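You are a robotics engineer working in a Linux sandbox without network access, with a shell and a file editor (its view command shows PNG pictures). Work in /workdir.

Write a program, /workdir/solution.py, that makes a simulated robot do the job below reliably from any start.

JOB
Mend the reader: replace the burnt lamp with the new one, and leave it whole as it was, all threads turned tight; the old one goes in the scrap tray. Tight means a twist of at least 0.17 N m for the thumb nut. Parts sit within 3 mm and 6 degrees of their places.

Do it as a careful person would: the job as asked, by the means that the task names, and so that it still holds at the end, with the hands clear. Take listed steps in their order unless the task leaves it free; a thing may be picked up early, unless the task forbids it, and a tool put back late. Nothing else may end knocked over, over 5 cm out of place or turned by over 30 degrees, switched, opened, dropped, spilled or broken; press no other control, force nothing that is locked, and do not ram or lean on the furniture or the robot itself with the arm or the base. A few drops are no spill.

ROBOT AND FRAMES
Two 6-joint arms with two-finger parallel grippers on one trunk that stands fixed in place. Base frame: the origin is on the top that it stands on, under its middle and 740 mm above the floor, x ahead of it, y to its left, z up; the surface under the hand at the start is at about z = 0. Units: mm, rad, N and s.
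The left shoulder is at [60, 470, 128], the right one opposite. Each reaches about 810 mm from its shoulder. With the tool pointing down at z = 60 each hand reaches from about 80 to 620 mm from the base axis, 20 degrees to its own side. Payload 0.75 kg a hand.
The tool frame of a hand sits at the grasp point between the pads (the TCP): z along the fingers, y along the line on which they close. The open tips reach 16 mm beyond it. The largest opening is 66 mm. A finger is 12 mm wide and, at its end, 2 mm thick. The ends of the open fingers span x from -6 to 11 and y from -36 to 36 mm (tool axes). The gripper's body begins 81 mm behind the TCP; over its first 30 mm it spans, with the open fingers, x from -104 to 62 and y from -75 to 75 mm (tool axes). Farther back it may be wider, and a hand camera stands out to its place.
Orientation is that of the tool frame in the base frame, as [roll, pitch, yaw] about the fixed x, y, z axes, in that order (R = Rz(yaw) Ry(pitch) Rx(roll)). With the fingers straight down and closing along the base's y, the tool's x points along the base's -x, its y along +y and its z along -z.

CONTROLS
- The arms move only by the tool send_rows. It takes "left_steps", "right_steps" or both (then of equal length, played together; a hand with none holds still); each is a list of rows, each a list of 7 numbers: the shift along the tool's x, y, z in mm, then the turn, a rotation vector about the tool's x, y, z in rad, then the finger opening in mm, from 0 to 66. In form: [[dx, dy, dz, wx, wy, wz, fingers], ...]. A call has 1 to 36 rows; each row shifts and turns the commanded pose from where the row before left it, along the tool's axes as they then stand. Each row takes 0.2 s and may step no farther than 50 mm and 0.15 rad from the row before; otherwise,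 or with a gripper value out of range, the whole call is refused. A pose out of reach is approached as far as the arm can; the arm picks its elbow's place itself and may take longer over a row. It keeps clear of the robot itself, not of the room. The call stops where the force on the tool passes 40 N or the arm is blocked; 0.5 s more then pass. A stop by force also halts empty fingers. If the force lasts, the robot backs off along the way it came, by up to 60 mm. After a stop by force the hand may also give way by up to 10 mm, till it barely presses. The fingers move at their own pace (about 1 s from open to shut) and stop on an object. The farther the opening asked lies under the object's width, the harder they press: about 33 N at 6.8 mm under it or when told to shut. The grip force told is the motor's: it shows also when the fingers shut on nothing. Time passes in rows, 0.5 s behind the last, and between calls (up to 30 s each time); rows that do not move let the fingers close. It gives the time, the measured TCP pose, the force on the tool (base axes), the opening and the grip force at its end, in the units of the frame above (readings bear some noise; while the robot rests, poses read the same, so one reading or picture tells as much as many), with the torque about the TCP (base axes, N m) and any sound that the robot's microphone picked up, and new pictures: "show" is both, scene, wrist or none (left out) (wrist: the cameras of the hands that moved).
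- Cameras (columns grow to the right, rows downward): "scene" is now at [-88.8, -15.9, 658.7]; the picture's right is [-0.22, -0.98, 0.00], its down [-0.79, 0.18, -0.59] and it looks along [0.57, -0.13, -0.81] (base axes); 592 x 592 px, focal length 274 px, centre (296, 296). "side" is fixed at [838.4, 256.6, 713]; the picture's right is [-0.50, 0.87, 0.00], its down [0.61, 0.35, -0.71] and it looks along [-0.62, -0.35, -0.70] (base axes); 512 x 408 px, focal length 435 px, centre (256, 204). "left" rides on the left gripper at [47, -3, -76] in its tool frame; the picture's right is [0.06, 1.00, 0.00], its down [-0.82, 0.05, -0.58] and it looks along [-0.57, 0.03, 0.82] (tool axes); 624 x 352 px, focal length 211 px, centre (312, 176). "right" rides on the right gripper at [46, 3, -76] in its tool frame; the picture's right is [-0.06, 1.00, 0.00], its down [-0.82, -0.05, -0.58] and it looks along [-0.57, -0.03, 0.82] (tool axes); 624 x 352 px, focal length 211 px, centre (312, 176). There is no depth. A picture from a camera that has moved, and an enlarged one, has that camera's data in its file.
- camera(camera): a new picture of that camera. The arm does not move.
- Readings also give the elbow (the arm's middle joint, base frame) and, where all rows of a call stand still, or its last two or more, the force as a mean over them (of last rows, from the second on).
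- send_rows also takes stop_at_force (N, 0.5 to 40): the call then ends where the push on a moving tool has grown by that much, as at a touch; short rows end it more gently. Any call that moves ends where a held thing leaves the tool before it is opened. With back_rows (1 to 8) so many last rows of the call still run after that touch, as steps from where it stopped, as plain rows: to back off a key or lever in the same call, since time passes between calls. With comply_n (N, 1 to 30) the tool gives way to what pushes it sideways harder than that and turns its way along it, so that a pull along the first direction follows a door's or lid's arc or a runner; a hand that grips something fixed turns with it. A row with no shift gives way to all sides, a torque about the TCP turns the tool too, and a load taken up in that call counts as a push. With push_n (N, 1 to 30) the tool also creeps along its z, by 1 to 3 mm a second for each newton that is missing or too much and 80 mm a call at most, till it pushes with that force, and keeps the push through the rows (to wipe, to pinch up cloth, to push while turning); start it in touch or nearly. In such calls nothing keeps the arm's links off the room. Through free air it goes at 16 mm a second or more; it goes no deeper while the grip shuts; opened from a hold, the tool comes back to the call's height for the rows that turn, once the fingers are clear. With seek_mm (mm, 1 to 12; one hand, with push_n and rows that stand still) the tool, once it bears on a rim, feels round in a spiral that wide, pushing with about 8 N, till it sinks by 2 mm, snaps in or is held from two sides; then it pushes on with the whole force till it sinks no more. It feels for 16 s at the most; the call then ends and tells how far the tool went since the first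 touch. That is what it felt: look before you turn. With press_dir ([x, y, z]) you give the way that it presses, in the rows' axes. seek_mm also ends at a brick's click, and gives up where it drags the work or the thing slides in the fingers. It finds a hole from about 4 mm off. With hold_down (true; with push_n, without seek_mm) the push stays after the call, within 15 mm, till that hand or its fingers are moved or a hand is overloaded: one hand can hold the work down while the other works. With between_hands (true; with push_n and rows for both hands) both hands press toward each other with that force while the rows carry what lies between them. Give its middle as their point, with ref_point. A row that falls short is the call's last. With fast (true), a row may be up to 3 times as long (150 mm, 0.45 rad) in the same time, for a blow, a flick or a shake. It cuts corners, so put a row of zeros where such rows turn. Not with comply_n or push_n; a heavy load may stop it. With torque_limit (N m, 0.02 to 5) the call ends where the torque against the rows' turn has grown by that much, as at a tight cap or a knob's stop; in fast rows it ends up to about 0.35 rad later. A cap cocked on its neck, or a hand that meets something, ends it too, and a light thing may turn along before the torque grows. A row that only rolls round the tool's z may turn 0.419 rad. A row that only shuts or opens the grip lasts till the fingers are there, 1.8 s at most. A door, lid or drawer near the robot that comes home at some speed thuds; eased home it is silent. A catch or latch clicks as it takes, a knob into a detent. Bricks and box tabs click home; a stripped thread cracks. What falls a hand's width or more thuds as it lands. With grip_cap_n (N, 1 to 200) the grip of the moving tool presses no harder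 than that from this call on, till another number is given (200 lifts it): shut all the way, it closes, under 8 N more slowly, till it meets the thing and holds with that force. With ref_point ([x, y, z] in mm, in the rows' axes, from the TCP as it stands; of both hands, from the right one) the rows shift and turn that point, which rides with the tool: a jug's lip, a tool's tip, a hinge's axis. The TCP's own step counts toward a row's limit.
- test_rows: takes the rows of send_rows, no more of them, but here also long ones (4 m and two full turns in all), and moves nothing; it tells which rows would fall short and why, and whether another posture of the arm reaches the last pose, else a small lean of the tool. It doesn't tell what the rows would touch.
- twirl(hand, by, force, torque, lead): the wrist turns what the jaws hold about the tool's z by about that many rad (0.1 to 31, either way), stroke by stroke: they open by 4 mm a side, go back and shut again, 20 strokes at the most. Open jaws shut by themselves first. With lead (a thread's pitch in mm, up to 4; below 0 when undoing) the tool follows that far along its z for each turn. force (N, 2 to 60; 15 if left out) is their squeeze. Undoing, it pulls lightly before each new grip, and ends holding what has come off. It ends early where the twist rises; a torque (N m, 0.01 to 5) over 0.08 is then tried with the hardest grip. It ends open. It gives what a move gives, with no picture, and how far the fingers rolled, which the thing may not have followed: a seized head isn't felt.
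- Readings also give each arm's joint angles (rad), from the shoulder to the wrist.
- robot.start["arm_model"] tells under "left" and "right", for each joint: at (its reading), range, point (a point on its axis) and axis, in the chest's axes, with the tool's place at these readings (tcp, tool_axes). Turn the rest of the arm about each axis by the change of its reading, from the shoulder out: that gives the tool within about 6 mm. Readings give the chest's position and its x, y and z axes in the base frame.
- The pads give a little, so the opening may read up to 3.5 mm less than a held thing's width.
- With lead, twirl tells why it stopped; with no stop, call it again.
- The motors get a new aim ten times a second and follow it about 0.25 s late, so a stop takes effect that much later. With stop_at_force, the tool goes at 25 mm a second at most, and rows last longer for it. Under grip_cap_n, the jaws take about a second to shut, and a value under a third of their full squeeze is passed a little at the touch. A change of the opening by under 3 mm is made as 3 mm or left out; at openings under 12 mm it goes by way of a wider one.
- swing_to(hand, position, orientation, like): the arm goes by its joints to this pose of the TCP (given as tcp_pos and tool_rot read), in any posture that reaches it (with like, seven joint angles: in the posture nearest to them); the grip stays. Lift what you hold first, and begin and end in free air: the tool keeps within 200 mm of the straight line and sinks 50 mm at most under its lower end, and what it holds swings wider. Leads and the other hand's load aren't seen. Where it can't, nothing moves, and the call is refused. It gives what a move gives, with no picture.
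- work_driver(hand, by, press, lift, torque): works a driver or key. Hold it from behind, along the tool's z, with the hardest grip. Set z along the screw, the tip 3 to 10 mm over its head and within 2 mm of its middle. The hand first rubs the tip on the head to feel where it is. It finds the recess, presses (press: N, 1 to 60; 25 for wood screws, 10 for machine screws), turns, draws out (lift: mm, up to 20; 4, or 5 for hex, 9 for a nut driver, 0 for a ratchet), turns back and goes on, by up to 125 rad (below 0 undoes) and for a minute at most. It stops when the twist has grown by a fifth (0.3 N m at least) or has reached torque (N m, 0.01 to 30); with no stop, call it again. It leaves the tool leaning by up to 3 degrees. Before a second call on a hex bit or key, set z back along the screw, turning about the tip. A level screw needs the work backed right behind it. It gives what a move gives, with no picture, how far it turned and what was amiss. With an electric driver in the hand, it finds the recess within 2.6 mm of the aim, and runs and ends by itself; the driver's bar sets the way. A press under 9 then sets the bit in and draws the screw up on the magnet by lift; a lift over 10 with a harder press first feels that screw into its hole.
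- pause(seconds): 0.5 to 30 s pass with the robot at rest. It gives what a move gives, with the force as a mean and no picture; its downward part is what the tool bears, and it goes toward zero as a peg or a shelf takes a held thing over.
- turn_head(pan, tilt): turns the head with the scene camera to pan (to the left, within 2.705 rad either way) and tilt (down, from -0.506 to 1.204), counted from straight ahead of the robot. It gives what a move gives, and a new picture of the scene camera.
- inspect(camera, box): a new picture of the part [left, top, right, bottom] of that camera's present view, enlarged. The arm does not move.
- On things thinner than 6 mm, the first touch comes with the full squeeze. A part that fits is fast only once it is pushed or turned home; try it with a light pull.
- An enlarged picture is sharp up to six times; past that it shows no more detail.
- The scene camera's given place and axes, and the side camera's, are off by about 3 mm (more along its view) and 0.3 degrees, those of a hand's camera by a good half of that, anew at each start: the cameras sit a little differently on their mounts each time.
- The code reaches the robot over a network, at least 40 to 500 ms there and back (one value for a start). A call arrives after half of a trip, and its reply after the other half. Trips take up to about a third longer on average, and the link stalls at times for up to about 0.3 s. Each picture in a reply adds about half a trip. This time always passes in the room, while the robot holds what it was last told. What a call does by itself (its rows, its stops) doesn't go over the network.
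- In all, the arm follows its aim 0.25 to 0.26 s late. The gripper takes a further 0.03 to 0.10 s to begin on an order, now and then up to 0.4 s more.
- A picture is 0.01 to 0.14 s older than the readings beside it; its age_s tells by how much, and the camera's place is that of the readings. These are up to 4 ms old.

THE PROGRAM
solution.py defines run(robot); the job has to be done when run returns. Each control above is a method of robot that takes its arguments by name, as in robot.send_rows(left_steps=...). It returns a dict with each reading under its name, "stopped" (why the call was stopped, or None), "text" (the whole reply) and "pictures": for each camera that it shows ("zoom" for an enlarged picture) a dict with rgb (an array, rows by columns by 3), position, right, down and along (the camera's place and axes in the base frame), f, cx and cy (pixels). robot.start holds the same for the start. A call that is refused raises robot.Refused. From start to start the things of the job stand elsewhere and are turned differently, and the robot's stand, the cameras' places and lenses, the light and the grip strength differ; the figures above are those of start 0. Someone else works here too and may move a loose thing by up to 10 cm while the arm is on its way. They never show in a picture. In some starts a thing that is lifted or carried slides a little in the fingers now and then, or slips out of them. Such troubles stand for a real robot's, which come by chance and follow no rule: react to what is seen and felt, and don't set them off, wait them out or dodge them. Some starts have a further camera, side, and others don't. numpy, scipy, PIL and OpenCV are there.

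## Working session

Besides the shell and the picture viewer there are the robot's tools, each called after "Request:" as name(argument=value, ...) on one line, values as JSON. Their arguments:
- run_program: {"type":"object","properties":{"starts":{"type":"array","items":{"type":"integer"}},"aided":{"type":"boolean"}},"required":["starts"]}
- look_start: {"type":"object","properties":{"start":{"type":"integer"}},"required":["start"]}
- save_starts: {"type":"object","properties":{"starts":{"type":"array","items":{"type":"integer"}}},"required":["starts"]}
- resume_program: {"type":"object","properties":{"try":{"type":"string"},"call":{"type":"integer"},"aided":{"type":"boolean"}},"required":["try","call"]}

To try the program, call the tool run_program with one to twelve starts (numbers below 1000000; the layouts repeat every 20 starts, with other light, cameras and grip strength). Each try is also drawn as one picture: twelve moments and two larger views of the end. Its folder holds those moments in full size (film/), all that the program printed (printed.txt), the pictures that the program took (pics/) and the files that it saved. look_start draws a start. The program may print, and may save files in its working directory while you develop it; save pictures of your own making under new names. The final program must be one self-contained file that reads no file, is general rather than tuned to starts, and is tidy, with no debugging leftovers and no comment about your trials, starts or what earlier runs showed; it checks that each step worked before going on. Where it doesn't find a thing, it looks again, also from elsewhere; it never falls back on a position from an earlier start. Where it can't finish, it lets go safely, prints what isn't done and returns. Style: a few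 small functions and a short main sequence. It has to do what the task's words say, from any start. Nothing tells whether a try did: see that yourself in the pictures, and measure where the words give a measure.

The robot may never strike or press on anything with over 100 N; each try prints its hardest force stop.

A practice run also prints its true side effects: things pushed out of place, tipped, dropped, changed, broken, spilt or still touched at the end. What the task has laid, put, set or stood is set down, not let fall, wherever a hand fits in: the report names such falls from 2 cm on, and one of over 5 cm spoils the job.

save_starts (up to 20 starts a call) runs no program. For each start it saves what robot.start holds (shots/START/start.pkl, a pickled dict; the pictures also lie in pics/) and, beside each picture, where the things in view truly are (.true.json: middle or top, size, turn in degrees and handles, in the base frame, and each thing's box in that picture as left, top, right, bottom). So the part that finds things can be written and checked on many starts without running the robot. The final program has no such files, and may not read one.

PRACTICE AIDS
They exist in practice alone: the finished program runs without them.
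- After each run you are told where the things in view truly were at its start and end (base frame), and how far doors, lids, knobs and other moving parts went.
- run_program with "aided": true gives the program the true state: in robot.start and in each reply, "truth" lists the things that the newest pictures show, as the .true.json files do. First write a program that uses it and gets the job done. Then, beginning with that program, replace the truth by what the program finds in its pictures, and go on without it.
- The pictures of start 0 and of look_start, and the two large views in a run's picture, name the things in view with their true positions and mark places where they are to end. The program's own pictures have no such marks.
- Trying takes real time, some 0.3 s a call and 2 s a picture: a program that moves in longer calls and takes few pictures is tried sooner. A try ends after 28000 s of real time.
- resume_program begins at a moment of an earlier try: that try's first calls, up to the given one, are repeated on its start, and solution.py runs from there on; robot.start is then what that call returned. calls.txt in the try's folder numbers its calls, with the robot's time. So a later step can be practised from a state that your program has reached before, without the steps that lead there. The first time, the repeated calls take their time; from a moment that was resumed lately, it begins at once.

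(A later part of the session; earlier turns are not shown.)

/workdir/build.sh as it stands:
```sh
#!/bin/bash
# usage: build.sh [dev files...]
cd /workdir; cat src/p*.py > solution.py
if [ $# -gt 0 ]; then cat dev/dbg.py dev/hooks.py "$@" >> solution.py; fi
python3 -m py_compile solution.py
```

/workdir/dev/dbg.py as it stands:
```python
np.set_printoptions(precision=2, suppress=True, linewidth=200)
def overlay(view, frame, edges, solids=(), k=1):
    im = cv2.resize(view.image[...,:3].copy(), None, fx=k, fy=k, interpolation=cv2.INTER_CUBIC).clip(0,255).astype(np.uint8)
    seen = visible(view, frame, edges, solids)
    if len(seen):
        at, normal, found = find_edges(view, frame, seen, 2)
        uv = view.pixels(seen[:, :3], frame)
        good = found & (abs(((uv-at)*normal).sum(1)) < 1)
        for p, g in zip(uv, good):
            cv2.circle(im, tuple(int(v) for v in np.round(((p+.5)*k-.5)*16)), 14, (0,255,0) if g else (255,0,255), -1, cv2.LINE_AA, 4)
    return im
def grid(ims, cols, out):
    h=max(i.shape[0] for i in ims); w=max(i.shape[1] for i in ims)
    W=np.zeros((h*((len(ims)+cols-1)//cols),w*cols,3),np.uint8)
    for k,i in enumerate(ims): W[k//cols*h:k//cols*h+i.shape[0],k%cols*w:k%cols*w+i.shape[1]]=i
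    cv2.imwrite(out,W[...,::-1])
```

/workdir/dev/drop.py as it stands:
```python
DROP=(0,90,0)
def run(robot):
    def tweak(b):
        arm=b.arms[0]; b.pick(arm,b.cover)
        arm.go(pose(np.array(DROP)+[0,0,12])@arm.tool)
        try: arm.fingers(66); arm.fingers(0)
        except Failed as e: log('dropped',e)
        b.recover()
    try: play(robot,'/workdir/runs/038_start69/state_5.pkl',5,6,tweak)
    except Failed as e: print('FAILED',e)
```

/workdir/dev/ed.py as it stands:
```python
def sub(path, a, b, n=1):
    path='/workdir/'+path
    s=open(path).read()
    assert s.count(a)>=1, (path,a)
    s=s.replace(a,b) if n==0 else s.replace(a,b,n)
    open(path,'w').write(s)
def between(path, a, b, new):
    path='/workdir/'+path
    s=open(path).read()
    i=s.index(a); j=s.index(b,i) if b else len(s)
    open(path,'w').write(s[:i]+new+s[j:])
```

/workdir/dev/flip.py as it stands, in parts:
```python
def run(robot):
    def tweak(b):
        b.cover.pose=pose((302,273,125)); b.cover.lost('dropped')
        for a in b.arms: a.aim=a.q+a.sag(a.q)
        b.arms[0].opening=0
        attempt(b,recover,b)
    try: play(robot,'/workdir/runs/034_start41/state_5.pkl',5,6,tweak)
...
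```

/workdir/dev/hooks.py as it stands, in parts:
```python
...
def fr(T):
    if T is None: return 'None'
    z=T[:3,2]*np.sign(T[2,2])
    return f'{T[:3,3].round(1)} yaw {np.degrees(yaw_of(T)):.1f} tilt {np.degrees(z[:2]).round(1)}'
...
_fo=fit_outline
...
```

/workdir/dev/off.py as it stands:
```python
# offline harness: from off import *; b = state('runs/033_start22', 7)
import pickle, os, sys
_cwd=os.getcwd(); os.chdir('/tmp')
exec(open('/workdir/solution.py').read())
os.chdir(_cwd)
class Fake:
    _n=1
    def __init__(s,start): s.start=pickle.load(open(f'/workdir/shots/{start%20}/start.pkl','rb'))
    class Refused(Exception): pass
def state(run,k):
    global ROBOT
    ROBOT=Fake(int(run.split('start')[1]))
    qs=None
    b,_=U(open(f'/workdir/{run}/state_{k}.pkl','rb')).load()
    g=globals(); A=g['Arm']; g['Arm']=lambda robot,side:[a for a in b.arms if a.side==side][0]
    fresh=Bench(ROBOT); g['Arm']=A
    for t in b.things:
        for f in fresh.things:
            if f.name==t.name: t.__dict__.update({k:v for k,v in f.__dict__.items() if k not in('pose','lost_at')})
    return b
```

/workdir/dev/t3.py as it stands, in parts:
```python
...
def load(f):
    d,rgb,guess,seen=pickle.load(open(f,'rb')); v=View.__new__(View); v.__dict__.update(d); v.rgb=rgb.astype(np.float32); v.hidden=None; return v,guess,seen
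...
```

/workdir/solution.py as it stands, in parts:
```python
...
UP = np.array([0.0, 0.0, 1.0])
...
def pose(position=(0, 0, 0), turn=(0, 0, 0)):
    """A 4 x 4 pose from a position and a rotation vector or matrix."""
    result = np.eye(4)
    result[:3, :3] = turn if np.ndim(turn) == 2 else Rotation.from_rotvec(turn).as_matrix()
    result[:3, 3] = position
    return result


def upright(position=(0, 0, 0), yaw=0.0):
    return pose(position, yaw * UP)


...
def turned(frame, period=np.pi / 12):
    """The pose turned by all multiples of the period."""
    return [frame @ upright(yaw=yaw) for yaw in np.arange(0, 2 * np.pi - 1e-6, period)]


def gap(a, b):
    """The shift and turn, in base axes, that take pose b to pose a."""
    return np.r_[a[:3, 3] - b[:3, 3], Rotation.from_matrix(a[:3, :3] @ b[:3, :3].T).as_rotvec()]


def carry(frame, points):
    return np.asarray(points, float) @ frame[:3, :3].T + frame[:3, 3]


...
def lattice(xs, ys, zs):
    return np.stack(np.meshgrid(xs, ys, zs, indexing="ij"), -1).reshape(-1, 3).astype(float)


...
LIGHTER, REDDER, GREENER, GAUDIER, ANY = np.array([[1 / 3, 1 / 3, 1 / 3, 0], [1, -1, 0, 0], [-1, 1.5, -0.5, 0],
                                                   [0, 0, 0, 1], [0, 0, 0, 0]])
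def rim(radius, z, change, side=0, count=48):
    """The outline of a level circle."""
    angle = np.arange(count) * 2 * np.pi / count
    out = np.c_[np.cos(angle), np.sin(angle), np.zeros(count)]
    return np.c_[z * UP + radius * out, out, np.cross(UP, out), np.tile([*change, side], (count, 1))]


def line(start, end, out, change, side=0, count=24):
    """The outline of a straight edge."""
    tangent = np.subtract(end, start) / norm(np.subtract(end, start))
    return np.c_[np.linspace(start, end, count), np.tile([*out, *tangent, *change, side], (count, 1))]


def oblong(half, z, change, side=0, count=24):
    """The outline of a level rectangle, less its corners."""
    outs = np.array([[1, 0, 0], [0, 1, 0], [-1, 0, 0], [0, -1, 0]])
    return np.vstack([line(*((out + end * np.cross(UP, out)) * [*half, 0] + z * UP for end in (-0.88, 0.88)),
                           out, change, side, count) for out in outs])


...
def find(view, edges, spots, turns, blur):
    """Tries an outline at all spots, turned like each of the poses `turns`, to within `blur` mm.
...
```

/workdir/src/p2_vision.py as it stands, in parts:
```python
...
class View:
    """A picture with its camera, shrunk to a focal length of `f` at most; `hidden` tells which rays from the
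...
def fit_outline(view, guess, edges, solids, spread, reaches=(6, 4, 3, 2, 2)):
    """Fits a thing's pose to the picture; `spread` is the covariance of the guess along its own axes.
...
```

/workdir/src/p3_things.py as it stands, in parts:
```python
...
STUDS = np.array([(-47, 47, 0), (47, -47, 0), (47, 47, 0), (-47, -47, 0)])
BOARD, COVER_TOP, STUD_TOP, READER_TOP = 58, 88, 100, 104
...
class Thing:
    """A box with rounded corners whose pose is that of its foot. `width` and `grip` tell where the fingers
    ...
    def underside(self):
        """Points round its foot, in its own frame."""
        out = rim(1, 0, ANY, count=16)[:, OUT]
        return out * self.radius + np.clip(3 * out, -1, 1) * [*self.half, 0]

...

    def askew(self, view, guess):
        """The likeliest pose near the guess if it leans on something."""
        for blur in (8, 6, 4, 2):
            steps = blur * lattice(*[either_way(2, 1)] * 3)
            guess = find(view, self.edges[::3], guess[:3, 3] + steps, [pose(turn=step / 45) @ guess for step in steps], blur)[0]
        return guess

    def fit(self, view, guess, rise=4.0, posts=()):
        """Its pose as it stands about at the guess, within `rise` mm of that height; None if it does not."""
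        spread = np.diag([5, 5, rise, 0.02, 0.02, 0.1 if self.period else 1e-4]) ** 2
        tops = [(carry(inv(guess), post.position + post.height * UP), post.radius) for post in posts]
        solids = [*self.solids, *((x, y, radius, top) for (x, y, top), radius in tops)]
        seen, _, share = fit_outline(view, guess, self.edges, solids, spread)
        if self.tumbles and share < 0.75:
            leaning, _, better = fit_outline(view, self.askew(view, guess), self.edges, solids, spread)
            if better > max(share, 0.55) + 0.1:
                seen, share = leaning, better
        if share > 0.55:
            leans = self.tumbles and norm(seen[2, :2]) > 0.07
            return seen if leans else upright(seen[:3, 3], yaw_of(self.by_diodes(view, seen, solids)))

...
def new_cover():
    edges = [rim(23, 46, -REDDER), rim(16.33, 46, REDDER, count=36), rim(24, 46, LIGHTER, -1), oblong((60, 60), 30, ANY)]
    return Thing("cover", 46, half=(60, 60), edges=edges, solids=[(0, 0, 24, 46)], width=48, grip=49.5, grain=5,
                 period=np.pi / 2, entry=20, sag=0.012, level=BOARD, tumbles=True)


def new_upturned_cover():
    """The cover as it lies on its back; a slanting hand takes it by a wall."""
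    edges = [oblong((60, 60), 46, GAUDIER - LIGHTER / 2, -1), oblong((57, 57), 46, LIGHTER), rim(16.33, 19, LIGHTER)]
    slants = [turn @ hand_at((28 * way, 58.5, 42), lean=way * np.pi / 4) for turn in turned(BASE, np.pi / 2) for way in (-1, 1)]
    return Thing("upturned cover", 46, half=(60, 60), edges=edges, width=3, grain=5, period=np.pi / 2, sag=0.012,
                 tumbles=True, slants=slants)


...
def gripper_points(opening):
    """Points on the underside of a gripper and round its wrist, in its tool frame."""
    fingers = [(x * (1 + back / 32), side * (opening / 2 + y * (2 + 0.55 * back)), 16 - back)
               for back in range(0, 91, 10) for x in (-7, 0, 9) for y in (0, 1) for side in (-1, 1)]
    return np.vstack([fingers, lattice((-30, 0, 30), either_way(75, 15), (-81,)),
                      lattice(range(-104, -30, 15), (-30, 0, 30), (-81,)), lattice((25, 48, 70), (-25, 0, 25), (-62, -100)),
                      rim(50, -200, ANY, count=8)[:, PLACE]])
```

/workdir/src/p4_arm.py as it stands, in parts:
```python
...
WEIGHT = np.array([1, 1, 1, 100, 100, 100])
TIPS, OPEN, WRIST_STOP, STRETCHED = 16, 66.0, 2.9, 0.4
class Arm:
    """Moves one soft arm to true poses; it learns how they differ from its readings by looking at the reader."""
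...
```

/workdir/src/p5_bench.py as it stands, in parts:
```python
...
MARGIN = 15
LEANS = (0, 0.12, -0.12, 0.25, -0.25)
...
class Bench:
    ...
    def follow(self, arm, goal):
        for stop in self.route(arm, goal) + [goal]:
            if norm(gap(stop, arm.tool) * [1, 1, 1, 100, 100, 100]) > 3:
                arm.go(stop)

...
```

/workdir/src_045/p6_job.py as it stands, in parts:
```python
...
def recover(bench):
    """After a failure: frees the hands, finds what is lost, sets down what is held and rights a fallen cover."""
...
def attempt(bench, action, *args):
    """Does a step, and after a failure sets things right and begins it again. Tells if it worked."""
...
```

View /workdir/runs/046_start41/film.png

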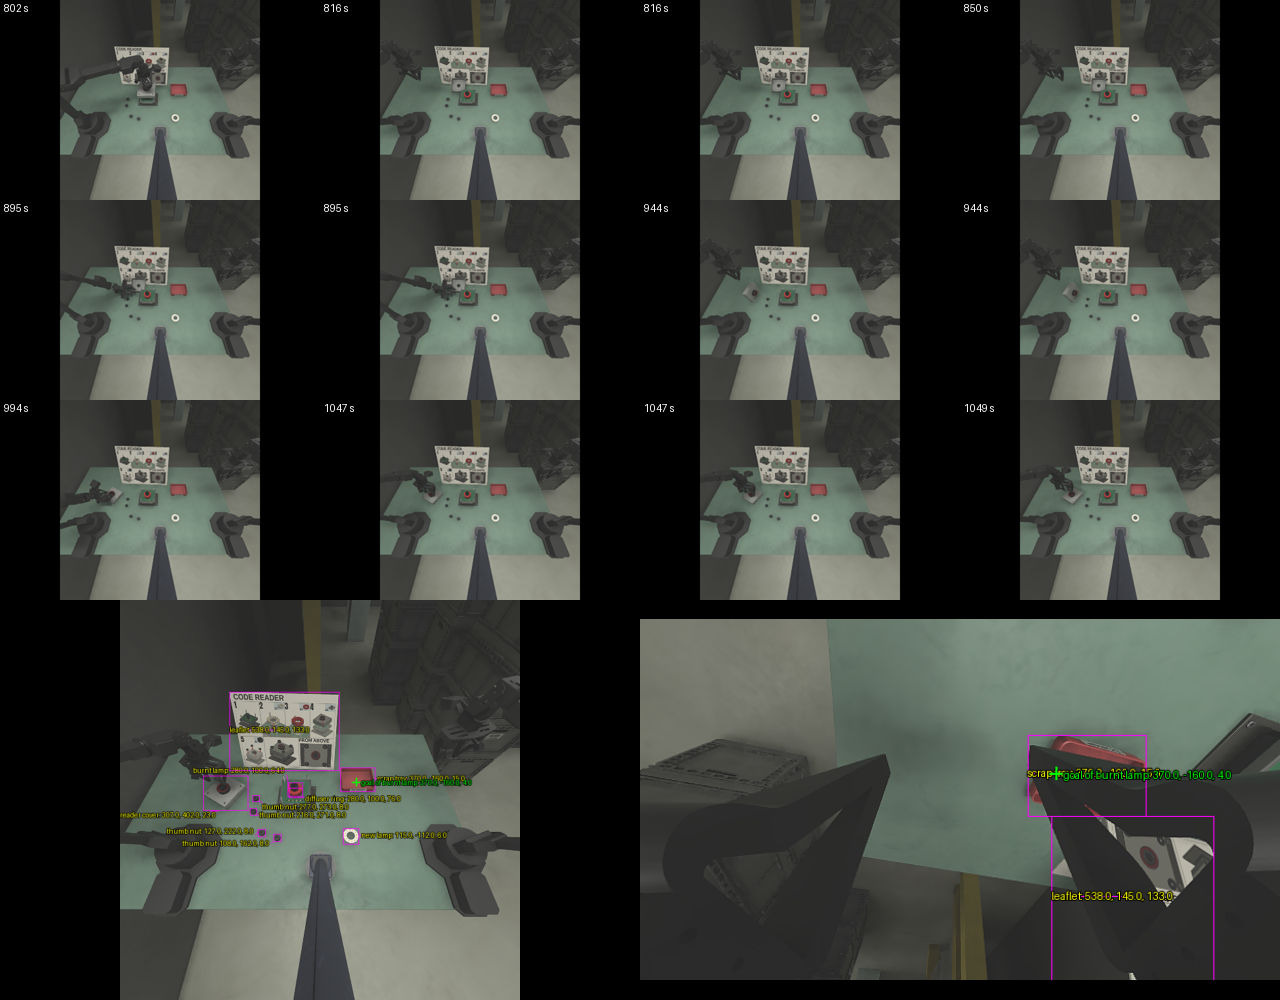

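```bash
cd /workdir && cat > dev/t12.py <<'E'
from off import *
import off,re,types
b=state('runs/034_start41',5)
T={'cover':new_cover(),'up':new_upturned_cover()}
for k,name in [(401,'cover'),(406,'cover'),(409,'cover'),(413,'cover'),(416,'cover'),(421,'up'),(425,'up'),(428,'up'),(431,'up'),(434,'up'),(437,'up')]:
    d,img,guess,res=pickle.load(open(f'runs/046_start41/fit_{k:04d}.pkl','rb'))
    v=View.__new__(View); v.__dict__.update(d); v.image=img.astype(np.float32); v.hidden=None
    if v.camera[2,3]<500: v.hidden=types.MethodType(Arm.behind_fingers,types.SimpleNamespace(lens=b.arms[0].lens,width=66))
    t=T[name]; out=[]
    for sp in ([5,5,1,.02,.02,.1],[5,5,4,.02,.02,.1],[8,8,8,.05,.05,.1],[8,8,8,.1,.1,.1]):
        r=off._fo(v,guess,t.edges,t.solids,np.diag(sp)**2); out.append('%.2f'%r[2])
    print(k,name,out,fr(r[0]))
E
PYTHONPATH=dev:$PYTHONPATH python3 dev/t12.py
```

```text
401 cover ['0.15', '0.20', '0.20', '0.20'] [285.  98.  62.] yaw 42.9 tilt [-20.8  -5.2]
406 cover ['0.32', '0.35', '0.37', '0.37'] [426.6 170.  -31.5] yaw 88.7 tilt [-15.7  23.7]
409 cover ['0.28', '0.24', '0.21', '0.23'] [419.1 187.2 -17.8] yaw -0.4 tilt [-12.9  15.7]
413 cover ['0.22', '0.22', '0.20', '0.24'] [321.3 103.8  56.9] yaw -11.2 tilt [ -4.1 -18.6]
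416 cover ['0.21', '0.25', '0.24', '0.25'] [426.  192.4  -1.9] yaw -8.6 tilt [-34.6  16.9]
421 up ['0.53', '0.90', '0.89', '0.89'] [415.8 190.8   9.9] yaw 89.1 tilt [-19.9   1.1]
425 up ['0.32', '0.34', '0.34', '0.34'] [254.2 145.5  -6.9] yaw 71.6 tilt [ 32.5 -10.7]
428 up ['0.23', '0.26', '0.24', '0.25'] [220.4 257.4   1.4] yaw 93.2 tilt [ 9.  43.4]
431 up ['0.08', '0.15', '0.16', '0.11'] [306.9 224.5  36. ] yaw -7.2 tilt [  9.3 -20.7]
434 up ['0.89', '0.91', '0.91', '0.91'] [416.4 189.9   7.6] yaw 89.1 tilt [-20.1   2.7]
437 up ['0.94', '0.94', '0.94', '0.94'] [415.7 189.8   8.6] yaw -1.6 tilt [-19.1   2. ]
```

```bash
cd /workdir && PYTHONPATH=dev:$PYTHONPATH python3 - <<'E'
from ed import sub, between
sub('src/p3_things.py','''    def askew(self, view, guess):
        """The likeliest pose near the guess if it leans on something."""''','''    def fit_askew(self, view, guess):
        """Fits its outline near the guess, as it may lean on something."""''')
sub('src/p3_things.py','''for step in steps], blur)[0]
        return guess
''','''for step in steps], blur)[0]
        return fit_outline(view, guess, self.edges, self.solids, np.diag([8, 8, 8, 0.05, 0.05, 0.1]) ** 2)
''')
sub('src/p3_things.py','fit_outline(view, self.askew(view, guess), self.edges, solids, spread)','self.fit_askew(view, guess)')
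sub('dev/drop.py','b.recover()','attempt(b,recover,b)')
sub('dev/drop.py','DROP=(0,90,0)','DROP=(0,25,0)')
E
./build.sh dev/drop.py; cat dev/drop.py
```

```text
DROP=(0,25,0)
def run(robot):
    def tweak(b):
        arm=b.arms[0]; b.pick(arm,b.cover)
        arm.go(pose(np.array(DROP)+[0,0,12])@arm.tool)
        try: arm.fingers(66); arm.fingers(0)
        except Failed as e: log('dropped',e)
        attempt(b,recover,b)
    try: play(robot,'/workdir/runs/038_start69/state_5.pkl',5,6,tweak)
    except Failed as e: print('FAILED',e)
```

Request:
resume_program(try="038_start69", call=392, aided=true)

```text
start 69: the program ran to its end; ended at 836 s after 50 calls; force stops 0; side effects: none; picture: runs/047_start69/film.png
truly, at the start (base frame, mm): new lamp middle [159.0, 74.0, 6.0], turned 49.0 degrees; reader cover middle [280.0, 100.0, 81.0], turned -90.0 degrees; thumb nut middle [233.0, 147.0, 95.0], turned -90.0 degrees; thumb nut middle [327.0, 147.0, 95.0], turned -90.0 degrees; thumb nut middle [233.0, 53.0, 95.0], turned -90.0 degrees; thumb nut middle [327.0, 53.0, 95.0], turned -90.0 degrees; scrap top [362.0, -115.0, 4.0], turned -27.0 degrees; scrap tray middle [362.0, -115.0, 15.0], turned -27.0 degrees; leaflet middle [565.0, 93.0, 133.0], turned -91.0 degrees
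truly, at the end (base frame, mm): new lamp middle [159.0, 74.0, 6.0], turned 49.0 degrees; diffuser ring middle [280.0, 100.0, 76.0], turned -90.0 degrees; reader cover middle [315.0, 410.0, 23.0], turned 0.0 degrees; thumb nut middle [284.0, 279.0, 8.0], turned 73.0 degrees; thumb nut middle [223.0, 279.0, 8.0], turned 68.0 degrees; thumb nut middle [355.0, 278.0, 8.0], turned 97.0 degrees; thumb nut middle [103.0, 159.0, 8.0], turned 34.0 degrees; burnt lamp middle [280.0, 100.0, 64.0], turned -90.0 degrees; scrap top [362.0, -115.0, 4.0], turned -27.0 degrees; scrap tray middle [362.0, -115.0, 15.0], turned -27.0 degrees; leaflet middle [565.0, 93.0, 133.0], turned -91.0 degrees
```

```bash
cd /workdir && cat runs/047_start69/printed.txt; grep -v " go " runs/047_start69/log.txt | cut -c1-220
```

```text
[392] > pick _ left cover 
[396]   fit share 0.94 score 0.91 [276.7 100.2  58.4] yaw -0.0 tilt [-0.1  0.1] pic 4
[396]  look cover [276.7 100.2  58.4] yaw -0.0 tilt [0. 0.] TRUE [280.0, 100.0, 81.0] yaw -90.0 tilt 0 est-true [-3.3  0.2  0.4]
[398]   fit share 0.93 score 0.89 [276.6 100.   58.4] yaw 0.0 tilt [-0.1  0.1] pic 6
[398]  look cover [276.6 100.   58.4] yaw 0.0 tilt [0. 0.] TRUE [280.0, 100.0, 81.0] yaw -90.0 tilt 0 est-true [-3.4  0.   0.4]
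[401]  t=763.7 grip left [276.7  99.5 107.4] yaw -59.9 tilt [ 0.2 -0. ] F [-2.1, 2.8, 0.0] T [-0.14, -0.07, -0.02] w 49.5 32.8 
[405] dropped the cover slipped from the fingers
[405] > recover _ 
[409]  > seek _ cover [280.7 122.5 124.4] yaw 0.3 tilt [0. 0.] 160 
[409]   > seek_from_above _ cover _ 1.05 
[414]    fit share 0.45 score 0.78 [290.9 135.2  58.4] yaw 2.6 tilt [-2.2  1.1] pic 22
[414]    fit share 0.90 score 1.00 [276.7 126.   77.7] yaw -1.6 tilt [0.1 6.5] pic 22
[414]  > empty_hands _ 
[414] ===== 5 take off the cover
[414] > fetch _ cover [276.7 126.   77.7] yaw -1.6 tilt [0.1 6.5] 
[414]  > pick _ left cover _ 
[418]    fit share 0.86 score 0.83 [277.7 126.5  74.2] yaw -1.6 tilt [0.2 6.2] pic 26
[418]   look cover [277.7 126.5  74.2] yaw -1.6 tilt [0.2 6.2] TRUE [281.0, 129.0, 97.0] yaw -92.0 tilt 6 est-true [-3.3 -2.5  0.2]
[421]    fit share 0.87 score 0.79 [278.4 125.6  74.6] yaw -1.7 tilt [-0.1  6.4] pic 29
[421]   look cover [278.4 125.6  74.6] yaw -1.7 tilt [-0.1  6.4] TRUE [281.0, 129.0, 97.0] yaw -92.0 tilt 6 est-true [-2.6 -3.4  0.6]
[423]   t=801.2 grip left [278.  131.4 124.2] yaw -106.9 tilt [-0.1  6.5] F [-0.9, 2.5, -0.2] T [-0.04, 0.04, -0.04] w 48.0 32.7 
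[424] > put_down _ left 
[437]  t=829.2 lowered -0.4 calls 9 left [311.7 409.   49.5] yaw -15.3 tilt [-0.6  0.1] F [-4.6, 0.4, 24.8] T [0.05, 0.51, 0.0] w 48.0 32.7 
[442]   fit share 0.92 score 0.84 [311.6 409.6  -0. ] yaw 89.9 tilt [-0.2 -0.1] pic 50
[442]  look cover [311.6 409.6  -0. ] yaw 89.9 tilt [0. 0.] TRUE [315.0, 410.0, 23.0] yaw 0.0 tilt 0 est-true [-3.4 -0.4 -0. ]
[442] STATE 6 t 835.5
```

```bash
cd /workdir && ./build.sh && wc -l solution.py && awk '{ if (length($0)>125) print FILENAME": "FNR": "length($0) }' solution.py; python3 -m pyflakes solution.py 2>&1 | head; grep -n "#" solution.py | grep -v -- "-----"; grep -n "open(\|pickle\|log(" solution.py; cp -r src src_047
```

```text
1271 solution.py
solution.py: 315: 128
solution.py: 358: 128
solution.py: 381: 126
solution.py: 552: 127
solution.py: 939: 129
solution.py: 947: 128
python3.13: No module named pyflakes
103:# An outline is a table of edge points: place, outward normal, tangent, outward change of colour, and the
104:# side it shows on (1: towards the camera, -1: away from it, 0: all round).
107:# Changes of colour, as weights on red, green, blue and the distance from grey.
427:# How far the arm may differ from its readings: joint zeros, sag of shoulder and elbow, the stand's
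428:# place, the camera's place and turn on its mount, and the joints' scale.
736:# Views of the reader, from an arm's shoulder: ahead of it, aside of it, height, and turn of the hand.
1065:THREAD, STROKE = 6, WRIST_STOP / np.pi   # mm that a nut rises till it is free, and in one stroke of the wrist
1066:SNUG, TIGHT = 0.35, 0.48                 # N m as read, of which the wrist's friction takes up to 0.15
```

```bash
cd /workdir && awk '{ if (length($0)>120) print FILENAME":"FNR": "$0 }' src/p*.py
```

```text
src/p3_things.py:52:         """The likeliest pose in the view at which it stands on one of the spots, turned from `like` by one of the yaws."""
src/p3_things.py:65:             guess = find(view, self.edges[::3], guess[:3, 3] + steps, [pose(turn=step / 45) @ guess for step in steps], blur)[0]
src/p3_things.py:100:     edges = [rim(23, 46, -REDDER), rim(16.33, 46, REDDER, count=36), rim(24, 46, LIGHTER, -1), oblong((60, 60), 30, ANY)]
src/p3_things.py:108:     slants = [turn @ hand_at((28 * way, 58.5, 42), lean=way * np.pi / 4) for turn in turned(BASE, np.pi / 2) for way in (-1, 1)]
src/p3_things.py:131:     return [Thing("lens", READER_TOP, 15.5, at=frame)] + [Thing("stud", STUD_TOP, 3, at=frame @ pose(stud)) for stud in STUDS]
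src/p3_things.py:151:              line(low[0], high[0], (0, -1, 0), -LIGHTER, count=14), line(low[1], high[1], (0, 1, 0), -LIGHTER, count=14)]
src/p3_things.py:169:                       lattice(range(-104, -30, 15), (-30, 0, 30), (-81,)), lattice((25, 48, 70), (-25, 0, 25), (-62, -100)),
src/p4_arm.py:83:         return carry(upright(yaw=heading), [max(0, distance - np.sqrt(590 ** 2 - (wrist[2] - self.shoulder[2]) ** 2)), 0, 0])
src/p4_arm.py:93:         return np.vstack([gripper_points(self.width)] + ([carry(self.held, self.load.underside())] if self.load else []))
src/p4_arm.py:100:         return [pose((1 - s) * start[:3, 3] + s * end[:3, 3], (upright(yaw=s * turn) @ start @ pose(turn=s * lean))[:3, :3])
src/p4_arm.py:132:         self.read = pose(reply[self.side + "_tcp_pos"], Rotation.from_euler("xyz", reply[self.side + "_tool_rot"]).as_matrix())
src/p4_arm.py:162:         edges = np.vstack([line((-2, y, TIPS), (7, y, TIPS), (0, -np.sign(y), 0), LIGHTER) for y in (-OPEN / 2, OPEN / 2)])
src/p5_bench.py:151:         """Sees with the hand's camera where a thing stands, within `span` mm of where it should, or on something there."""
src/p5_bench.py:211:         return (np.maximum(MARGIN - gaps, 0) ** 2).sum() + 2 * roll ** 2 + 1000 * (roll > 2.6) + 4 * overreach ** 2 + inward ** 2
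src/p5_bench.py:219:         grasps = [turn @ hand_at((thing.grip - 11) * UP, lean=lean) @ pose(-11 * UP) for lean in LEANS for turn in turned(BASE)]
src/p6_job.py:131:     arm.load, arm.held = then, min((turn @ tipped for turn in turned(arm.held, thing.period)), key=lambda held: held[2, 2])
```

```bash
cd /workdir && PYTHONPATH=dev:$PYTHONPATH python3 - <<'E'
from ed import sub, between
T,A,B,J='src/p3_things.py','src/p4_arm.py','src/p5_bench.py','src/p6_job.py'
sub(T,'The likeliest pose in the view at which it stands on one of the spots, turned from `like` by one of the yaws.','Its likeliest pose in the view: on one of the spots, and turned from `like` by one of the yaws.')
sub(T,'''            guess = find(view, self.edges[::3], guess[:3, 3] + steps, [pose(turn=step / 45) @ guess for step in steps], blur)[0]
''','''            turns = [pose(turn=step / 45) @ guess for step in steps]
            guess = find(view, self.edges[::3], guess[:3, 3] + steps, turns, blur)[0]
''')
sub(T,'rim(24, 46, LIGHTER, -1), oblong((60, 60), 30, ANY)]','rim(24, 46, LIGHTER, -1),\n             oblong((60, 60), 30, ANY)]')
sub(T,'lean=way * np.pi / 4) for turn in','lean=way * np.pi / 4)\n              for turn in')
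sub(T,'''    return [Thing("lens", READER_TOP, 15.5, at=frame)] + [Thing("stud", STUD_TOP, 3, at=frame @ pose(stud)) for stud in STUDS]''',
'''    studs = [Thing("stud", STUD_TOP, 3, at=frame @ pose(stud)) for stud in STUDS]
    return [Thing("lens", READER_TOP, 15.5, at=frame), *studs]''')
sub(T,'-LIGHTER, count=14), line(low[1]','-LIGHTER, count=14),\n             line(low[1]')
sub(T,'''(-81,)), lattice((25, 48, 70), (-25, 0, 25), (-62, -100)),
                      rim(50''','''(-81,)),
                      lattice((25, 48, 70), (-25, 0, 25), (-62, -100)), rim(50''')
sub(A,'''        return carry(upright(yaw=heading), [max(0, distance - np.sqrt(590 ** 2 - (wrist[2] - self.shoulder[2]) ** 2)), 0, 0])''',
'''        limit = np.sqrt(590 ** 2 - (wrist[2] - self.shoulder[2]) ** 2)
        return carry(upright(yaw=heading), [max(0, distance - limit), 0, 0])''')
sub(A,'''        return np.vstack([gripper_points(self.width)] + ([carry(self.held, self.load.underside())] if self.load else []))''',
'''        load = [carry(self.held, self.load.underside())] if self.load else []
        return np.vstack([gripper_points(self.width), *load])''')
sub(A,'''        return [pose((1 - s) * start[:3, 3] + s * end[:3, 3], (upright(yaw=s * turn) @ start @ pose(turn=s * lean))[:3, :3])
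                for s in np.linspace(0, 1, 25)]''','''        return [pose((1 - s) * start[:3, 3] + s * end[:3, 3],
                     (upright(yaw=s * turn) @ start @ pose(turn=s * lean))[:3, :3]) for s in np.linspace(0, 1, 25)]''')
sub(A,'''        self.read = pose(reply[self.side + "_tcp_pos"], Rotation.from_euler("xyz", reply[self.side + "_tool_rot"]).as_matrix())''',
'''        turn = Rotation.from_euler("xyz", reply[self.side + "_tool_rot"])
        self.read = pose(reply[self.side + "_tcp_pos"], turn.as_matrix())''')
sub(A,'0), LIGHTER) for y in (-OPEN / 2','0), LIGHTER)\n                           for y in (-OPEN / 2')
sub(B,"Sees with the hand's camera where a thing stands, within `span` mm of where it should, or on something there.","Sees from the hand where a thing stands: within `span` mm of where it should, or on something there.")
sub(B,'''        return (np.maximum(MARGIN - gaps, 0) ** 2).sum() + 2 * roll ** 2 + 1000 * (roll > 2.6) + 4 * overreach ** 2 + inward ** 2''',
'''        crowding = (np.maximum(MARGIN - gaps, 0) ** 2).sum()
        return crowding + 2 * roll ** 2 + 1000 * (roll > 2.6) + 4 * overreach ** 2 + inward ** 2''')
sub(B,'@ pose(-11 * UP) for lean in LEANS','@ pose(-11 * UP)\n                  for lean in LEANS')
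sub(J,'''    arm.load, arm.held = then, min((turn @ tipped for turn in turned(arm.held, thing.period)), key=lambda held: held[2, 2])''',
'''    arm.held = min((turn @ tipped for turn in turned(arm.held, thing.period)), key=lambda held: held[2, 2])
    arm.load = then''')
sub(B,'''gap(stop, arm.tool) * [1, 1, 1, 100, 100, 100]''','gap(stop, arm.tool) * WEIGHT')
E
./build.sh; awk '{ if (length($0)>120) print FILENAME":"FNR": "$0 }' solution.py; wc -l solution.py; python3 - <<'E'
import ast,re
s=open('/workdir/solution.py').read(); t=ast.parse(s)
names=[n.name for n in ast.walk(t) if isinstance(n,(ast.FunctionDef,ast.ClassDef))]
print('unused',[n for n in names if len(re.findall(r'\b'+n+r'\b',s))<2])
consts=[x.id for n in t.body if isinstance(n,ast.Assign) for tt in n.targets for x in ast.walk(tt) if isinstance(x,ast.Name)]
print('unused consts',[n for n in consts if len(re.findall(r'\b'+n+r'\b',s))<2])
print(sorted(((n.end_lineno-n.lineno+1,n.name) for n in ast.walk(t) if isinstance(n,ast.FunctionDef)),reverse=True)[:8])
E
rm -rf src_047; cp -r src src_048; md5sum solution.py
```

```text
1283 solution.py
unused ['run']
unused consts []
[(20, 'fit_outline'), (17, 'unscrew'), (17, 'tip_over'), (17, '__init__'), (16, 'route'), (16, 'go'), (15, 'solve'), (15, 'find')]
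fb7df11090b50c5eea1380e7939e6546  solution.py
```

Request:
run_program(starts=[80,81,83,84,85,86,87,88,89,90,91,92], aided=false)

```text
start 80: the program ran to its end; ended at 2451 s after 1184 calls; force stops 0; side effects: none; picture: runs/048_start80/film.png
truly, at the start (base frame, mm): new lamp middle [137.0, -154.0, 6.0], turned 14.0 degrees; reader cover middle [330.0, 100.0, 81.0], turned -90.0 degrees; thumb nut middle [283.0, 147.0, 95.0], turned -90.0 degrees; thumb nut middle [377.0, 147.0, 95.0], turned -90.0 degrees; thumb nut middle [283.0, 53.0, 95.0], turned -90.0 degrees; thumb nut middle [377.0, 53.0, 95.0], turned -90.0 degrees; scrap top [420.0, -160.0, 4.0], turned -90.0 degrees; scrap tray middle [420.0, -160.0, 15.0], turned -90.0 degrees; leaflet middle [599.0, 60.0, 133.0], turned -92.0 degrees
truly, at the end (base frame, mm): new lamp middle [331.0, 100.0, 64.0], turned 0.0 degrees; reader cover middle [331.0, 99.0, 81.0], turned -90.0 degrees; thumb nut middle [283.0, 147.0, 95.0], turned -171.0 degrees; thumb nut middle [377.0, 147.0, 95.0], turned 69.0 degrees; thumb nut middle [283.0, 53.0, 95.0], turned -162.0 degrees; thumb nut middle [377.0, 53.0, 95.0], turned -145.0 degrees; burnt lamp middle [421.0, -162.0, 10.0], turned -150.0 degrees; scrap top [420.0, -160.0, 4.0], turned -90.0 degrees; scrap tray middle [420.0, -160.0, 15.0], turned -90.0 degrees
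Trouble: the new lamp is not where it was.
The reader is mended.

start 81: the program ran to its end; ended at 2274 s after 1143 calls; force stops 0; side effects: none; picture: runs/048_start81/film.png
truly, at the start (base frame, mm): new lamp middle [115.0, -112.0, 6.0], turned -85.0 degrees; reader cover middle [280.0, 100.0, 81.0], turned -90.0 degrees; thumb nut middle [233.0, 147.0, 95.0], turned -90.0 degrees; thumb nut middle [327.0, 147.0, 95.0], turned -90.0 degrees; thumb nut middle [233.0, 53.0, 95.0], turned -90.0 degrees; thumb nut middle [327.0, 53.0, 95.0], turned -90.0 degrees; scrap top [370.0, -160.0, 4.0], turned -90.0 degrees; scrap tray middle [370.0, -160.0, 15.0], turned -90.0 degrees; leaflet middle [532.0, 145.0, 133.0], turned -92.0 degrees
truly, at the end (base frame, mm): new lamp middle [280.0, 99.0, 64.0], turned -120.0 degrees; reader cover middle [280.0, 99.0, 81.0], turned -90.0 degrees; thumb nut middle [233.0, 147.0, 95.0], turned -165.0 degrees; thumb nut middle [327.0, 147.0, 95.0], turned -171.0 degrees; thumb nut middle [233.0, 53.0, 95.0], turned -157.0 degrees; thumb nut middle [327.0, 53.0, 95.0], turned -172.0 degrees; burnt lamp middle [370.0, -159.0, 10.0], turned -120.0 degrees; scrap top [370.0, -160.0, 4.0], turned -90.0 degrees; scrap tray middle [370.0, -160.0, 15.0], turned -90.0 degrees; leaflet middle [532.0, 145.0, 133.0], turned -92.0 degrees
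The reader is mended.

start 83: the program ran to its end; ended at 2197 s after 1121 calls; force stops 0; side effects: none; picture: runs/048_start83/film.png
truly, at the start (base frame, mm): new lamp middle [130.0, 16.0, 6.0], turned -138.0 degrees; reader cover middle [280.0, 100.0, 81.0], turned -90.0 degrees; thumb nut middle [233.0, 147.0, 95.0], turned -90.0 degrees; thumb nut middle [327.0, 147.0, 95.0], turned -90.0 degrees; thumb nut middle [233.0, 53.0, 95.0], turned -90.0 degrees; thumb nut middle [327.0, 53.0, 95.0], turned -90.0 degrees; scrap top [280.0, -198.0, 4.0], turned 157.0 degrees; leaflet middle [483.0, 101.0, 133.0], turned -89.0 degrees; scrap tray middle [280.0, -198.0, 15.0], turned 157.0 degrees
truly, at the end (base frame, mm): new lamp middle [280.0, 100.0, 64.0], turned -90.0 degrees; reader cover middle [280.0, 99.0, 81.0], turned -90.0 degrees; thumb nut middle [233.0, 147.0, 95.0], turned -166.0 degrees; thumb nut middle [327.0, 147.0, 95.0], turned -145.0 degrees; thumb nut middle [233.0, 53.0, 95.0], turned -170.0 degrees; thumb nut middle [327.0, 53.0, 95.0], turned -148.0 degrees; burnt lamp middle [280.0, -197.0, 10.0], turned -112.0 degrees; scrap top [280.0, -198.0, 4.0], turned 157.0 degrees; scrap tray middle [280.0, -198.0, 15.0], turned 157.0 degrees; leaflet middle [483.0, 101.0, 133.0], turned -89.0 degrees
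The reader is mended.

start 84: the program ran to its end; ended at 2498 s after 1131 calls; force stops 0; side effects: none; picture: runs/048_start84/film.png
truly, at the start (base frame, mm): new lamp middle [231.0, -73.0, 6.0], turned 88.0 degrees; reader cover middle [330.0, 50.0, 81.0], turned -90.0 degrees; thumb nut middle [283.0, 97.0, 95.0], turned -90.0 degrees; thumb nut middle [377.0, 97.0, 95.0], turned -90.0 degrees; thumb nut middle [283.0, 3.0, 95.0], turned -90.0 degrees; thumb nut middle [377.0, 3.0, 95.0], turned -90.0 degrees; scrap top [413.0, -128.0, 4.0], turned 172.0 degrees; scrap tray middle [413.0, -128.0, 15.0], turned 172.0 degrees; leaflet middle [608.0, 32.0, 133.0], turned -88.0 degrees
truly, at the end (base frame, mm): new lamp middle [330.0, 49.0, 64.0], turned 60.0 degrees; reader cover middle [330.0, 49.0, 81.0], turned -90.0 degrees; thumb nut middle [283.0, 97.0, 95.0], turned -159.0 degrees; thumb nut middle [377.0, 97.0, 95.0], turned -145.0 degrees; thumb nut middle [283.0, 3.0, 95.0], turned -148.0 degrees; thumb nut middle [377.0, 3.0, 95.0], turned -171.0 degrees; burnt lamp middle [414.0, -127.0, 10.0], turned -105.0 degrees; scrap top [413.0, -128.0, 4.0], turned 172.0 degrees; scrap tray middle [413.0, -128.0, 15.0], turned 172.0 degrees
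The reader is mended.

start 85: the program ran to its end; ended at 2408 s after 1134 calls; force stops 0; side effects: none; picture: runs/048_start85/film.png
truly, at the start (base frame, mm): new lamp middle [152.0, -84.0, 6.0], turned 115.0 degrees; reader cover middle [280.0, 50.0, 81.0], turned -90.0 degrees; thumb nut middle [233.0, 97.0, 95.0], turned -90.0 degrees; thumb nut middle [327.0, 97.0, 95.0], turned -90.0 degrees; thumb nut middle [233.0, 3.0, 95.0], turned -90.0 degrees; thumb nut middle [327.0, 3.0, 95.0], turned -90.0 degrees; scrap top [352.0, -135.0, 4.0], turned 33.0 degrees; scrap tray middle [352.0, -135.0, 15.0], turned 33.0 degrees; leaflet middle [559.0, 50.0, 133.0], turned -90.0 degrees
truly, at the end (base frame, mm): new lamp middle [280.0, 49.0, 64.0], turned 120.0 degrees; reader cover middle [280.0, 49.0, 81.0], turned -90.0 degrees; thumb nut middle [233.0, 97.0, 95.0], turned -165.0 degrees; thumb nut middle [327.0, 97.0, 95.0], turned -151.0 degrees; thumb nut middle [233.0, 3.0, 95.0], turned -168.0 degrees; thumb nut middle [327.0, 3.0, 95.0], turned -160.0 degrees; burnt lamp middle [352.0, -133.0, 10.0], turned -51.0 degrees; scrap top [352.0, -135.0, 4.0], turned 33.0 degrees; scrap tray middle [352.0, -135.0, 15.0], turned 33.0 degrees; leaflet middle [559.0, 50.0, 133.0], turned -90.0 degrees
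Trouble: the diffuser is not where it was.
The reader is mended.

start 86: the program ran to its end; ended at 2289 s after 1207 calls; force stops 0; side effects: none; picture: runs/048_start86/film.png
truly, at the start (base frame, mm): new lamp middle [164.0, -62.0, 6.0], turned 50.0 degrees; reader cover middle [330.0, 50.0, 81.0], turned -90.0 degrees; thumb nut middle [283.0, 97.0, 95.0], turned -90.0 degrees; thumb nut middle [377.0, 97.0, 95.0], turned -90.0 degrees; thumb nut middle [283.0, 3.0, 95.0], turned -90.0 degrees; thumb nut middle [377.0, 3.0, 95.0], turned -90.0 degrees; scrap top [416.0, -154.0, 4.0], turned 124.0 degrees; scrap tray middle [416.0, -154.0, 15.0], turned 124.0 degrees; leaflet middle [609.0, 50.0, 133.0], turned -90.0 degrees
truly, at the end (base frame, mm): new lamp middle [330.0, 50.0, 64.0], turned 30.0 degrees; reader cover middle [331.0, 49.0, 81.0], turned -90.0 degrees; thumb nut middle [283.0, 97.0, 95.0], turned -149.0 degrees; thumb nut middle [377.0, 97.0, 95.0], turned -169.0 degrees; thumb nut middle [283.0, 3.0, 95.0], turned -155.0 degrees; thumb nut middle [377.0, 3.0, 95.0], turned -147.0 degrees; burnt lamp middle [417.0, -155.0, 10.0], turned -97.0 degrees; scrap top [416.0, -154.0, 4.0], turned 124.0 degrees; scrap tray middle [416.0, -154.0, 15.0], turned 124.0 degrees
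Trouble: the diffuser is not where it was.
The reader is mended.

start 87: the program ran to its end; ended at 2427 s after 1105 calls; force stops 0; side effects: none; picture: runs/048_start87/film.png
truly, at the start (base frame, mm): new lamp middle [128.0, 37.0, 6.0], turned 54.0 degrees; reader cover middle [280.0, 50.0, 81.0], turned -90.0 degrees; thumb nut middle [233.0, 97.0, 95.0], turned -90.0 degrees; thumb nut middle [327.0, 97.0, 95.0], turned -90.0 degrees; thumb nut middle [233.0, 3.0, 95.0], turned -90.0 degrees; thumb nut middle [327.0, 3.0, 95.0], turned -90.0 degrees; scrap top [194.0, -151.0, 4.0], turned 71.0 degrees; scrap tray middle [194.0, -151.0, 15.0], turned 71.0 degrees; leaflet middle [539.0, 2.0, 133.0], turned -88.0 degrees
truly, at the end (base frame, mm): new lamp middle [280.0, 49.0, 64.0], turned 90.0 degrees; reader cover middle [280.0, 49.0, 81.0], turned -90.0 degrees; thumb nut middle [233.0, 97.0, 95.0], turned -166.0 degrees; thumb nut middle [327.0, 97.0, 95.0], turned -172.0 degrees; thumb nut middle [233.0, 3.0, 95.0], turned -157.0 degrees; thumb nut middle [327.0, 3.0, 95.0], turned -149.0 degrees; burnt lamp middle [194.0, -149.0, 10.0], turned -51.0 degrees; scrap top [194.0, -151.0, 4.0], turned 71.0 degrees; scrap tray middle [194.0, -151.0, 15.0], turned 71.0 degrees
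Trouble: the reader does not look whole.
Trouble: the reader does not look whole.
Trouble: the reader does not look whole.
Trouble: the reader does not look whole.
Trouble: the reader does not look whole.
Not done: clear the hands and look the reader over.

start 88: the program ran to its end; ended at 2052 s after 1106 calls; force stops 0; side effects: none; picture: runs/048_start88/film.png
truly, at the start (base frame, mm): new lamp middle [97.0, 23.0, 6.0], turned 145.0 degrees; reader cover middle [280.0, 100.0, 81.0], turned -90.0 degrees; thumb nut middle [233.0, 147.0, 95.0], turned -90.0 degrees; thumb nut middle [327.0, 147.0, 95.0], turned -90.0 degrees; thumb nut middle [233.0, 53.0, 95.0], turned -90.0 degrees; thumb nut middle [327.0, 53.0, 95.0], turned -90.0 degrees; scrap top [370.0, -160.0, 4.0], turned -90.0 degrees; scrap tray middle [370.0, -160.0, 15.0], turned -90.0 degrees; leaflet middle [556.0, 167.0, 133.0], turned -88.0 degrees
truly, at the end (base frame, mm): new lamp middle [280.0, 99.0, 64.0], turned -180.0 degrees; reader cover middle [281.0, 99.0, 81.0], turned -90.0 degrees; thumb nut middle [233.0, 147.0, 95.0], turned -152.0 degrees; thumb nut middle [327.0, 147.0, 95.0], turned -162.0 degrees; thumb nut middle [233.0, 53.0, 95.0], turned -151.0 degrees; thumb nut middle [327.0, 53.0, 95.0], turned -157.0 degrees; burnt lamp middle [368.0, -158.0, 10.0], turned -105.0 degrees; scrap top [370.0, -160.0, 4.0], turned -90.0 degrees; scrap tray middle [370.0, -160.0, 15.0], turned -90.0 degrees; leaflet middle [556.0, 167.0, 133.0], turned -88.0 degrees
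The reader is mended.

start 89: the program ran to its end; ended at 2025 s after 1095 calls; force stops 0; side effects: none; picture: runs/048_start89/film.png
truly, at the start (base frame, mm): new lamp middle [159.0, 74.0, 6.0], turned 49.0 degrees; reader cover middle [280.0, 100.0, 81.0], turned -90.0 degrees; thumb nut middle [233.0, 147.0, 95.0], turned -90.0 degrees; thumb nut middle [327.0, 147.0, 95.0], turned -90.0 degrees; thumb nut middle [233.0, 53.0, 95.0], turned -90.0 degrees; thumb nut middle [327.0, 53.0, 95.0], turned -90.0 degrees; scrap top [362.0, -115.0, 4.0], turned -27.0 degrees; scrap tray middle [362.0, -115.0, 15.0], turned -27.0 degrees; leaflet middle [565.0, 93.0, 133.0], turned -91.0 degrees
truly, at the end (base frame, mm): new lamp middle [279.0, 100.0, 64.0], turned 120.0 degrees; reader cover middle [280.0, 99.0, 81.0], turned -90.0 degrees; thumb nut middle [233.0, 147.0, 95.0], turned -167.0 degrees; thumb nut middle [327.0, 147.0, 95.0], turned -161.0 degrees; thumb nut middle [233.0, 53.0, 95.0], turned -153.0 degrees; thumb nut middle [327.0, 53.0, 95.0], turned -174.0 degrees; burnt lamp middle [362.0, -114.0, 10.0], turned -90.0 degrees; scrap top [362.0, -115.0, 4.0], turned -27.0 degrees; scrap tray middle [362.0, -115.0, 15.0], turned -27.0 degrees; leaflet middle [565.0, 93.0, 133.0], turned -91.0 degrees
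The reader is mended.

start 90: the program ran to its end; ended at 2032 s after 1133 calls; force stops 0; side effects: none; picture: runs/048_start90/film.png
truly, at the start (base frame, mm): new lamp middle [247.0, -95.0, 6.0], turned -48.0 degrees; reader cover middle [280.0, 100.0, 81.0], turned -90.0 degrees; thumb nut middle [233.0, 147.0, 95.0], turned -90.0 degrees; thumb nut middle [327.0, 147.0, 95.0], turned -90.0 degrees; thumb nut middle [233.0, 53.0, 95.0], turned -90.0 degrees; thumb nut middle [327.0, 53.0, 95.0], turned -90.0 degrees; scrap top [370.0, -160.0, 4.0], turned -90.0 degrees; scrap tray middle [370.0, -160.0, 15.0], turned -90.0 degrees; leaflet middle [515.0, 141.0, 133.0], turned -86.0 degrees
truly, at the end (base frame, mm): new lamp middle [280.0, 100.0, 64.0], turned -30.0 degrees; reader cover middle [280.0, 99.0, 81.0], turned -90.0 degrees; thumb nut middle [233.0, 147.0, 95.0], turned -167.0 degrees; thumb nut middle [327.0, 147.0, 95.0], turned -143.0 degrees; thumb nut middle [233.0, 53.0, 95.0], turned -153.0 degrees; thumb nut middle [327.0, 53.0, 95.0], turned -156.0 degrees; burnt lamp middle [371.0, -159.0, 10.0], turned -149.0 degrees; scrap top [370.0, -160.0, 4.0], turned -90.0 degrees; scrap tray middle [370.0, -160.0, 15.0], turned -90.0 degrees; leaflet middle [515.0, 141.0, 133.0], turned -86.0 degrees
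The reader is mended.

start 91: the program ran to its end; ended at 2526 s after 1149 calls; force stops 0; side effects: none; picture: runs/048_start91/film.png
truly, at the start (base frame, mm): new lamp middle [205.0, 0.0, 6.0], turned 173.0 degrees; reader cover middle [330.0, 50.0, 81.0], turned -90.0 degrees; thumb nut middle [283.0, 97.0, 95.0], turned -90.0 degrees; thumb nut middle [377.0, 97.0, 95.0], turned -90.0 degrees; thumb nut middle [283.0, 3.0, 95.0], turned -90.0 degrees; thumb nut middle [377.0, 3.0, 95.0], turned -90.0 degrees; scrap top [285.0, -161.0, 4.0], turned -19.0 degrees; scrap tray middle [285.0, -161.0, 15.0], turned -19.0 degrees; leaflet middle [583.0, 177.0, 133.0], turned -90.0 degrees
truly, at the end (base frame, mm): new lamp middle [330.0, 50.0, 64.0], turned 30.0 degrees; reader cover middle [330.0, 50.0, 81.0], turned -90.0 degrees; thumb nut middle [283.0, 97.0, 95.0], turned -158.0 degrees; thumb nut middle [377.0, 97.0, 95.0], turned -142.0 degrees; thumb nut middle [283.0, 3.0, 95.0], turned -107.0 degrees; thumb nut middle [377.0, 3.0, 95.0], turned -170.0 degrees; burnt lamp middle [284.0, -159.0, 10.0], turned -104.0 degrees; scrap top [285.0, -161.0, 4.0], turned -19.0 degrees; scrap tray middle [285.0, -161.0, 15.0], turned -19.0 degrees; leaflet middle [583.0, 177.0, 133.0], turned -90.0 degrees
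The reader is mended.

start 92: the program ran to its end; ended at 2225 s after 1146 calls; force stops 0; side effects: none; picture: runs/048_start92/film.png
truly, at the start (base frame, mm): new lamp middle [324.0, 239.0, 6.0], turned 145.0 degrees; reader cover middle [330.0, 100.0, 81.0], turned -90.0 degrees; thumb nut middle [283.0, 147.0, 95.0], turned -90.0 degrees; thumb nut middle [377.0, 147.0, 95.0], turned -90.0 degrees; thumb nut middle [283.0, 53.0, 95.0], turned -90.0 degrees; thumb nut middle [377.0, 53.0, 95.0], turned -90.0 degrees; scrap top [420.0, -160.0, 4.0], turned -90.0 degrees; scrap tray middle [420.0, -160.0, 15.0], turned -90.0 degrees; leaflet middle [571.0, 137.0, 133.0], turned -91.0 degrees
truly, at the end (base frame, mm): new lamp middle [330.0, 99.0, 64.0], turned -30.0 degrees; reader cover middle [330.0, 99.0, 81.0], turned -90.0 degrees; thumb nut middle [283.0, 147.0, 95.0], turned -153.0 degrees; thumb nut middle [377.0, 147.0, 95.0], turned -154.0 degrees; thumb nut middle [283.0, 53.0, 95.0], turned -163.0 degrees; thumb nut middle [377.0, 53.0, 95.0], turned -171.0 degrees; burnt lamp middle [419.0, -161.0, 10.0], turned -150.0 degrees; scrap top [420.0, -160.0, 4.0], turned -90.0 degrees; scrap tray middle [420.0, -160.0, 15.0], turned -90.0 degrees; leaflet middle [571.0, 137.0, 133.0], turned -91.0 degrees
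The reader is mended.
```

```bash
cd /workdir; ls runs/048_start80 runs/048_start87; ls runs/048_start87/pics | tail -12; tail -5 runs/048_start80/calls.txt | cut -c1-400; cat dev/sumry.py
```

```text
runs/048_start80:
calls.txt
film
film.png
pics
printed.txt
solution.py

runs/048_start87:
calls.txt
film
film.png
pics
printed.txt
solution.py
886_zoom.json
886_zoom.png
889_zoom.json
889_zoom.png
897_zoom.json
897_zoom.png
980_zoom.json
980_zoom.png
982_zoom.json
982_zoom.png
989_zoom.json
989_zoom.png
1180 2442.7 s send_rows
1181 2445.2 s send_rows
1182 2449.2 s send_rows
1183 2450.5 s turn_head
1184 2450.9 s inspect
import re,glob,sys
for f in sorted(glob.glob(sys.argv[1]+'*/log.txt')):
    L=open(f).read().split('\n'); out=[]; tw=[]
    for l in L:
        m=re.search(r'roll -0.05 q6 (\S+) twist (\S+) z (\S+)',l)
        if m: tw.append(float(m[2]))
        if 'wrench' in l:
            out.append('%.2f%s'%(sorted(tw+[0,0])[-2],'' if 'True' in l else '!')); tw=[]
    co=[re.search(r'comes_off (\w)',l)[1] for l in L if 'comes_off' in l]
    low=[float(re.search(r'lowered (\S+)',l)[1]) for l in L if 'lowered' in l]
    print(f[5:16],' '.join(out),''.join(co),'max lowered %.1f n %d'%(max(low),len(low)))
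```

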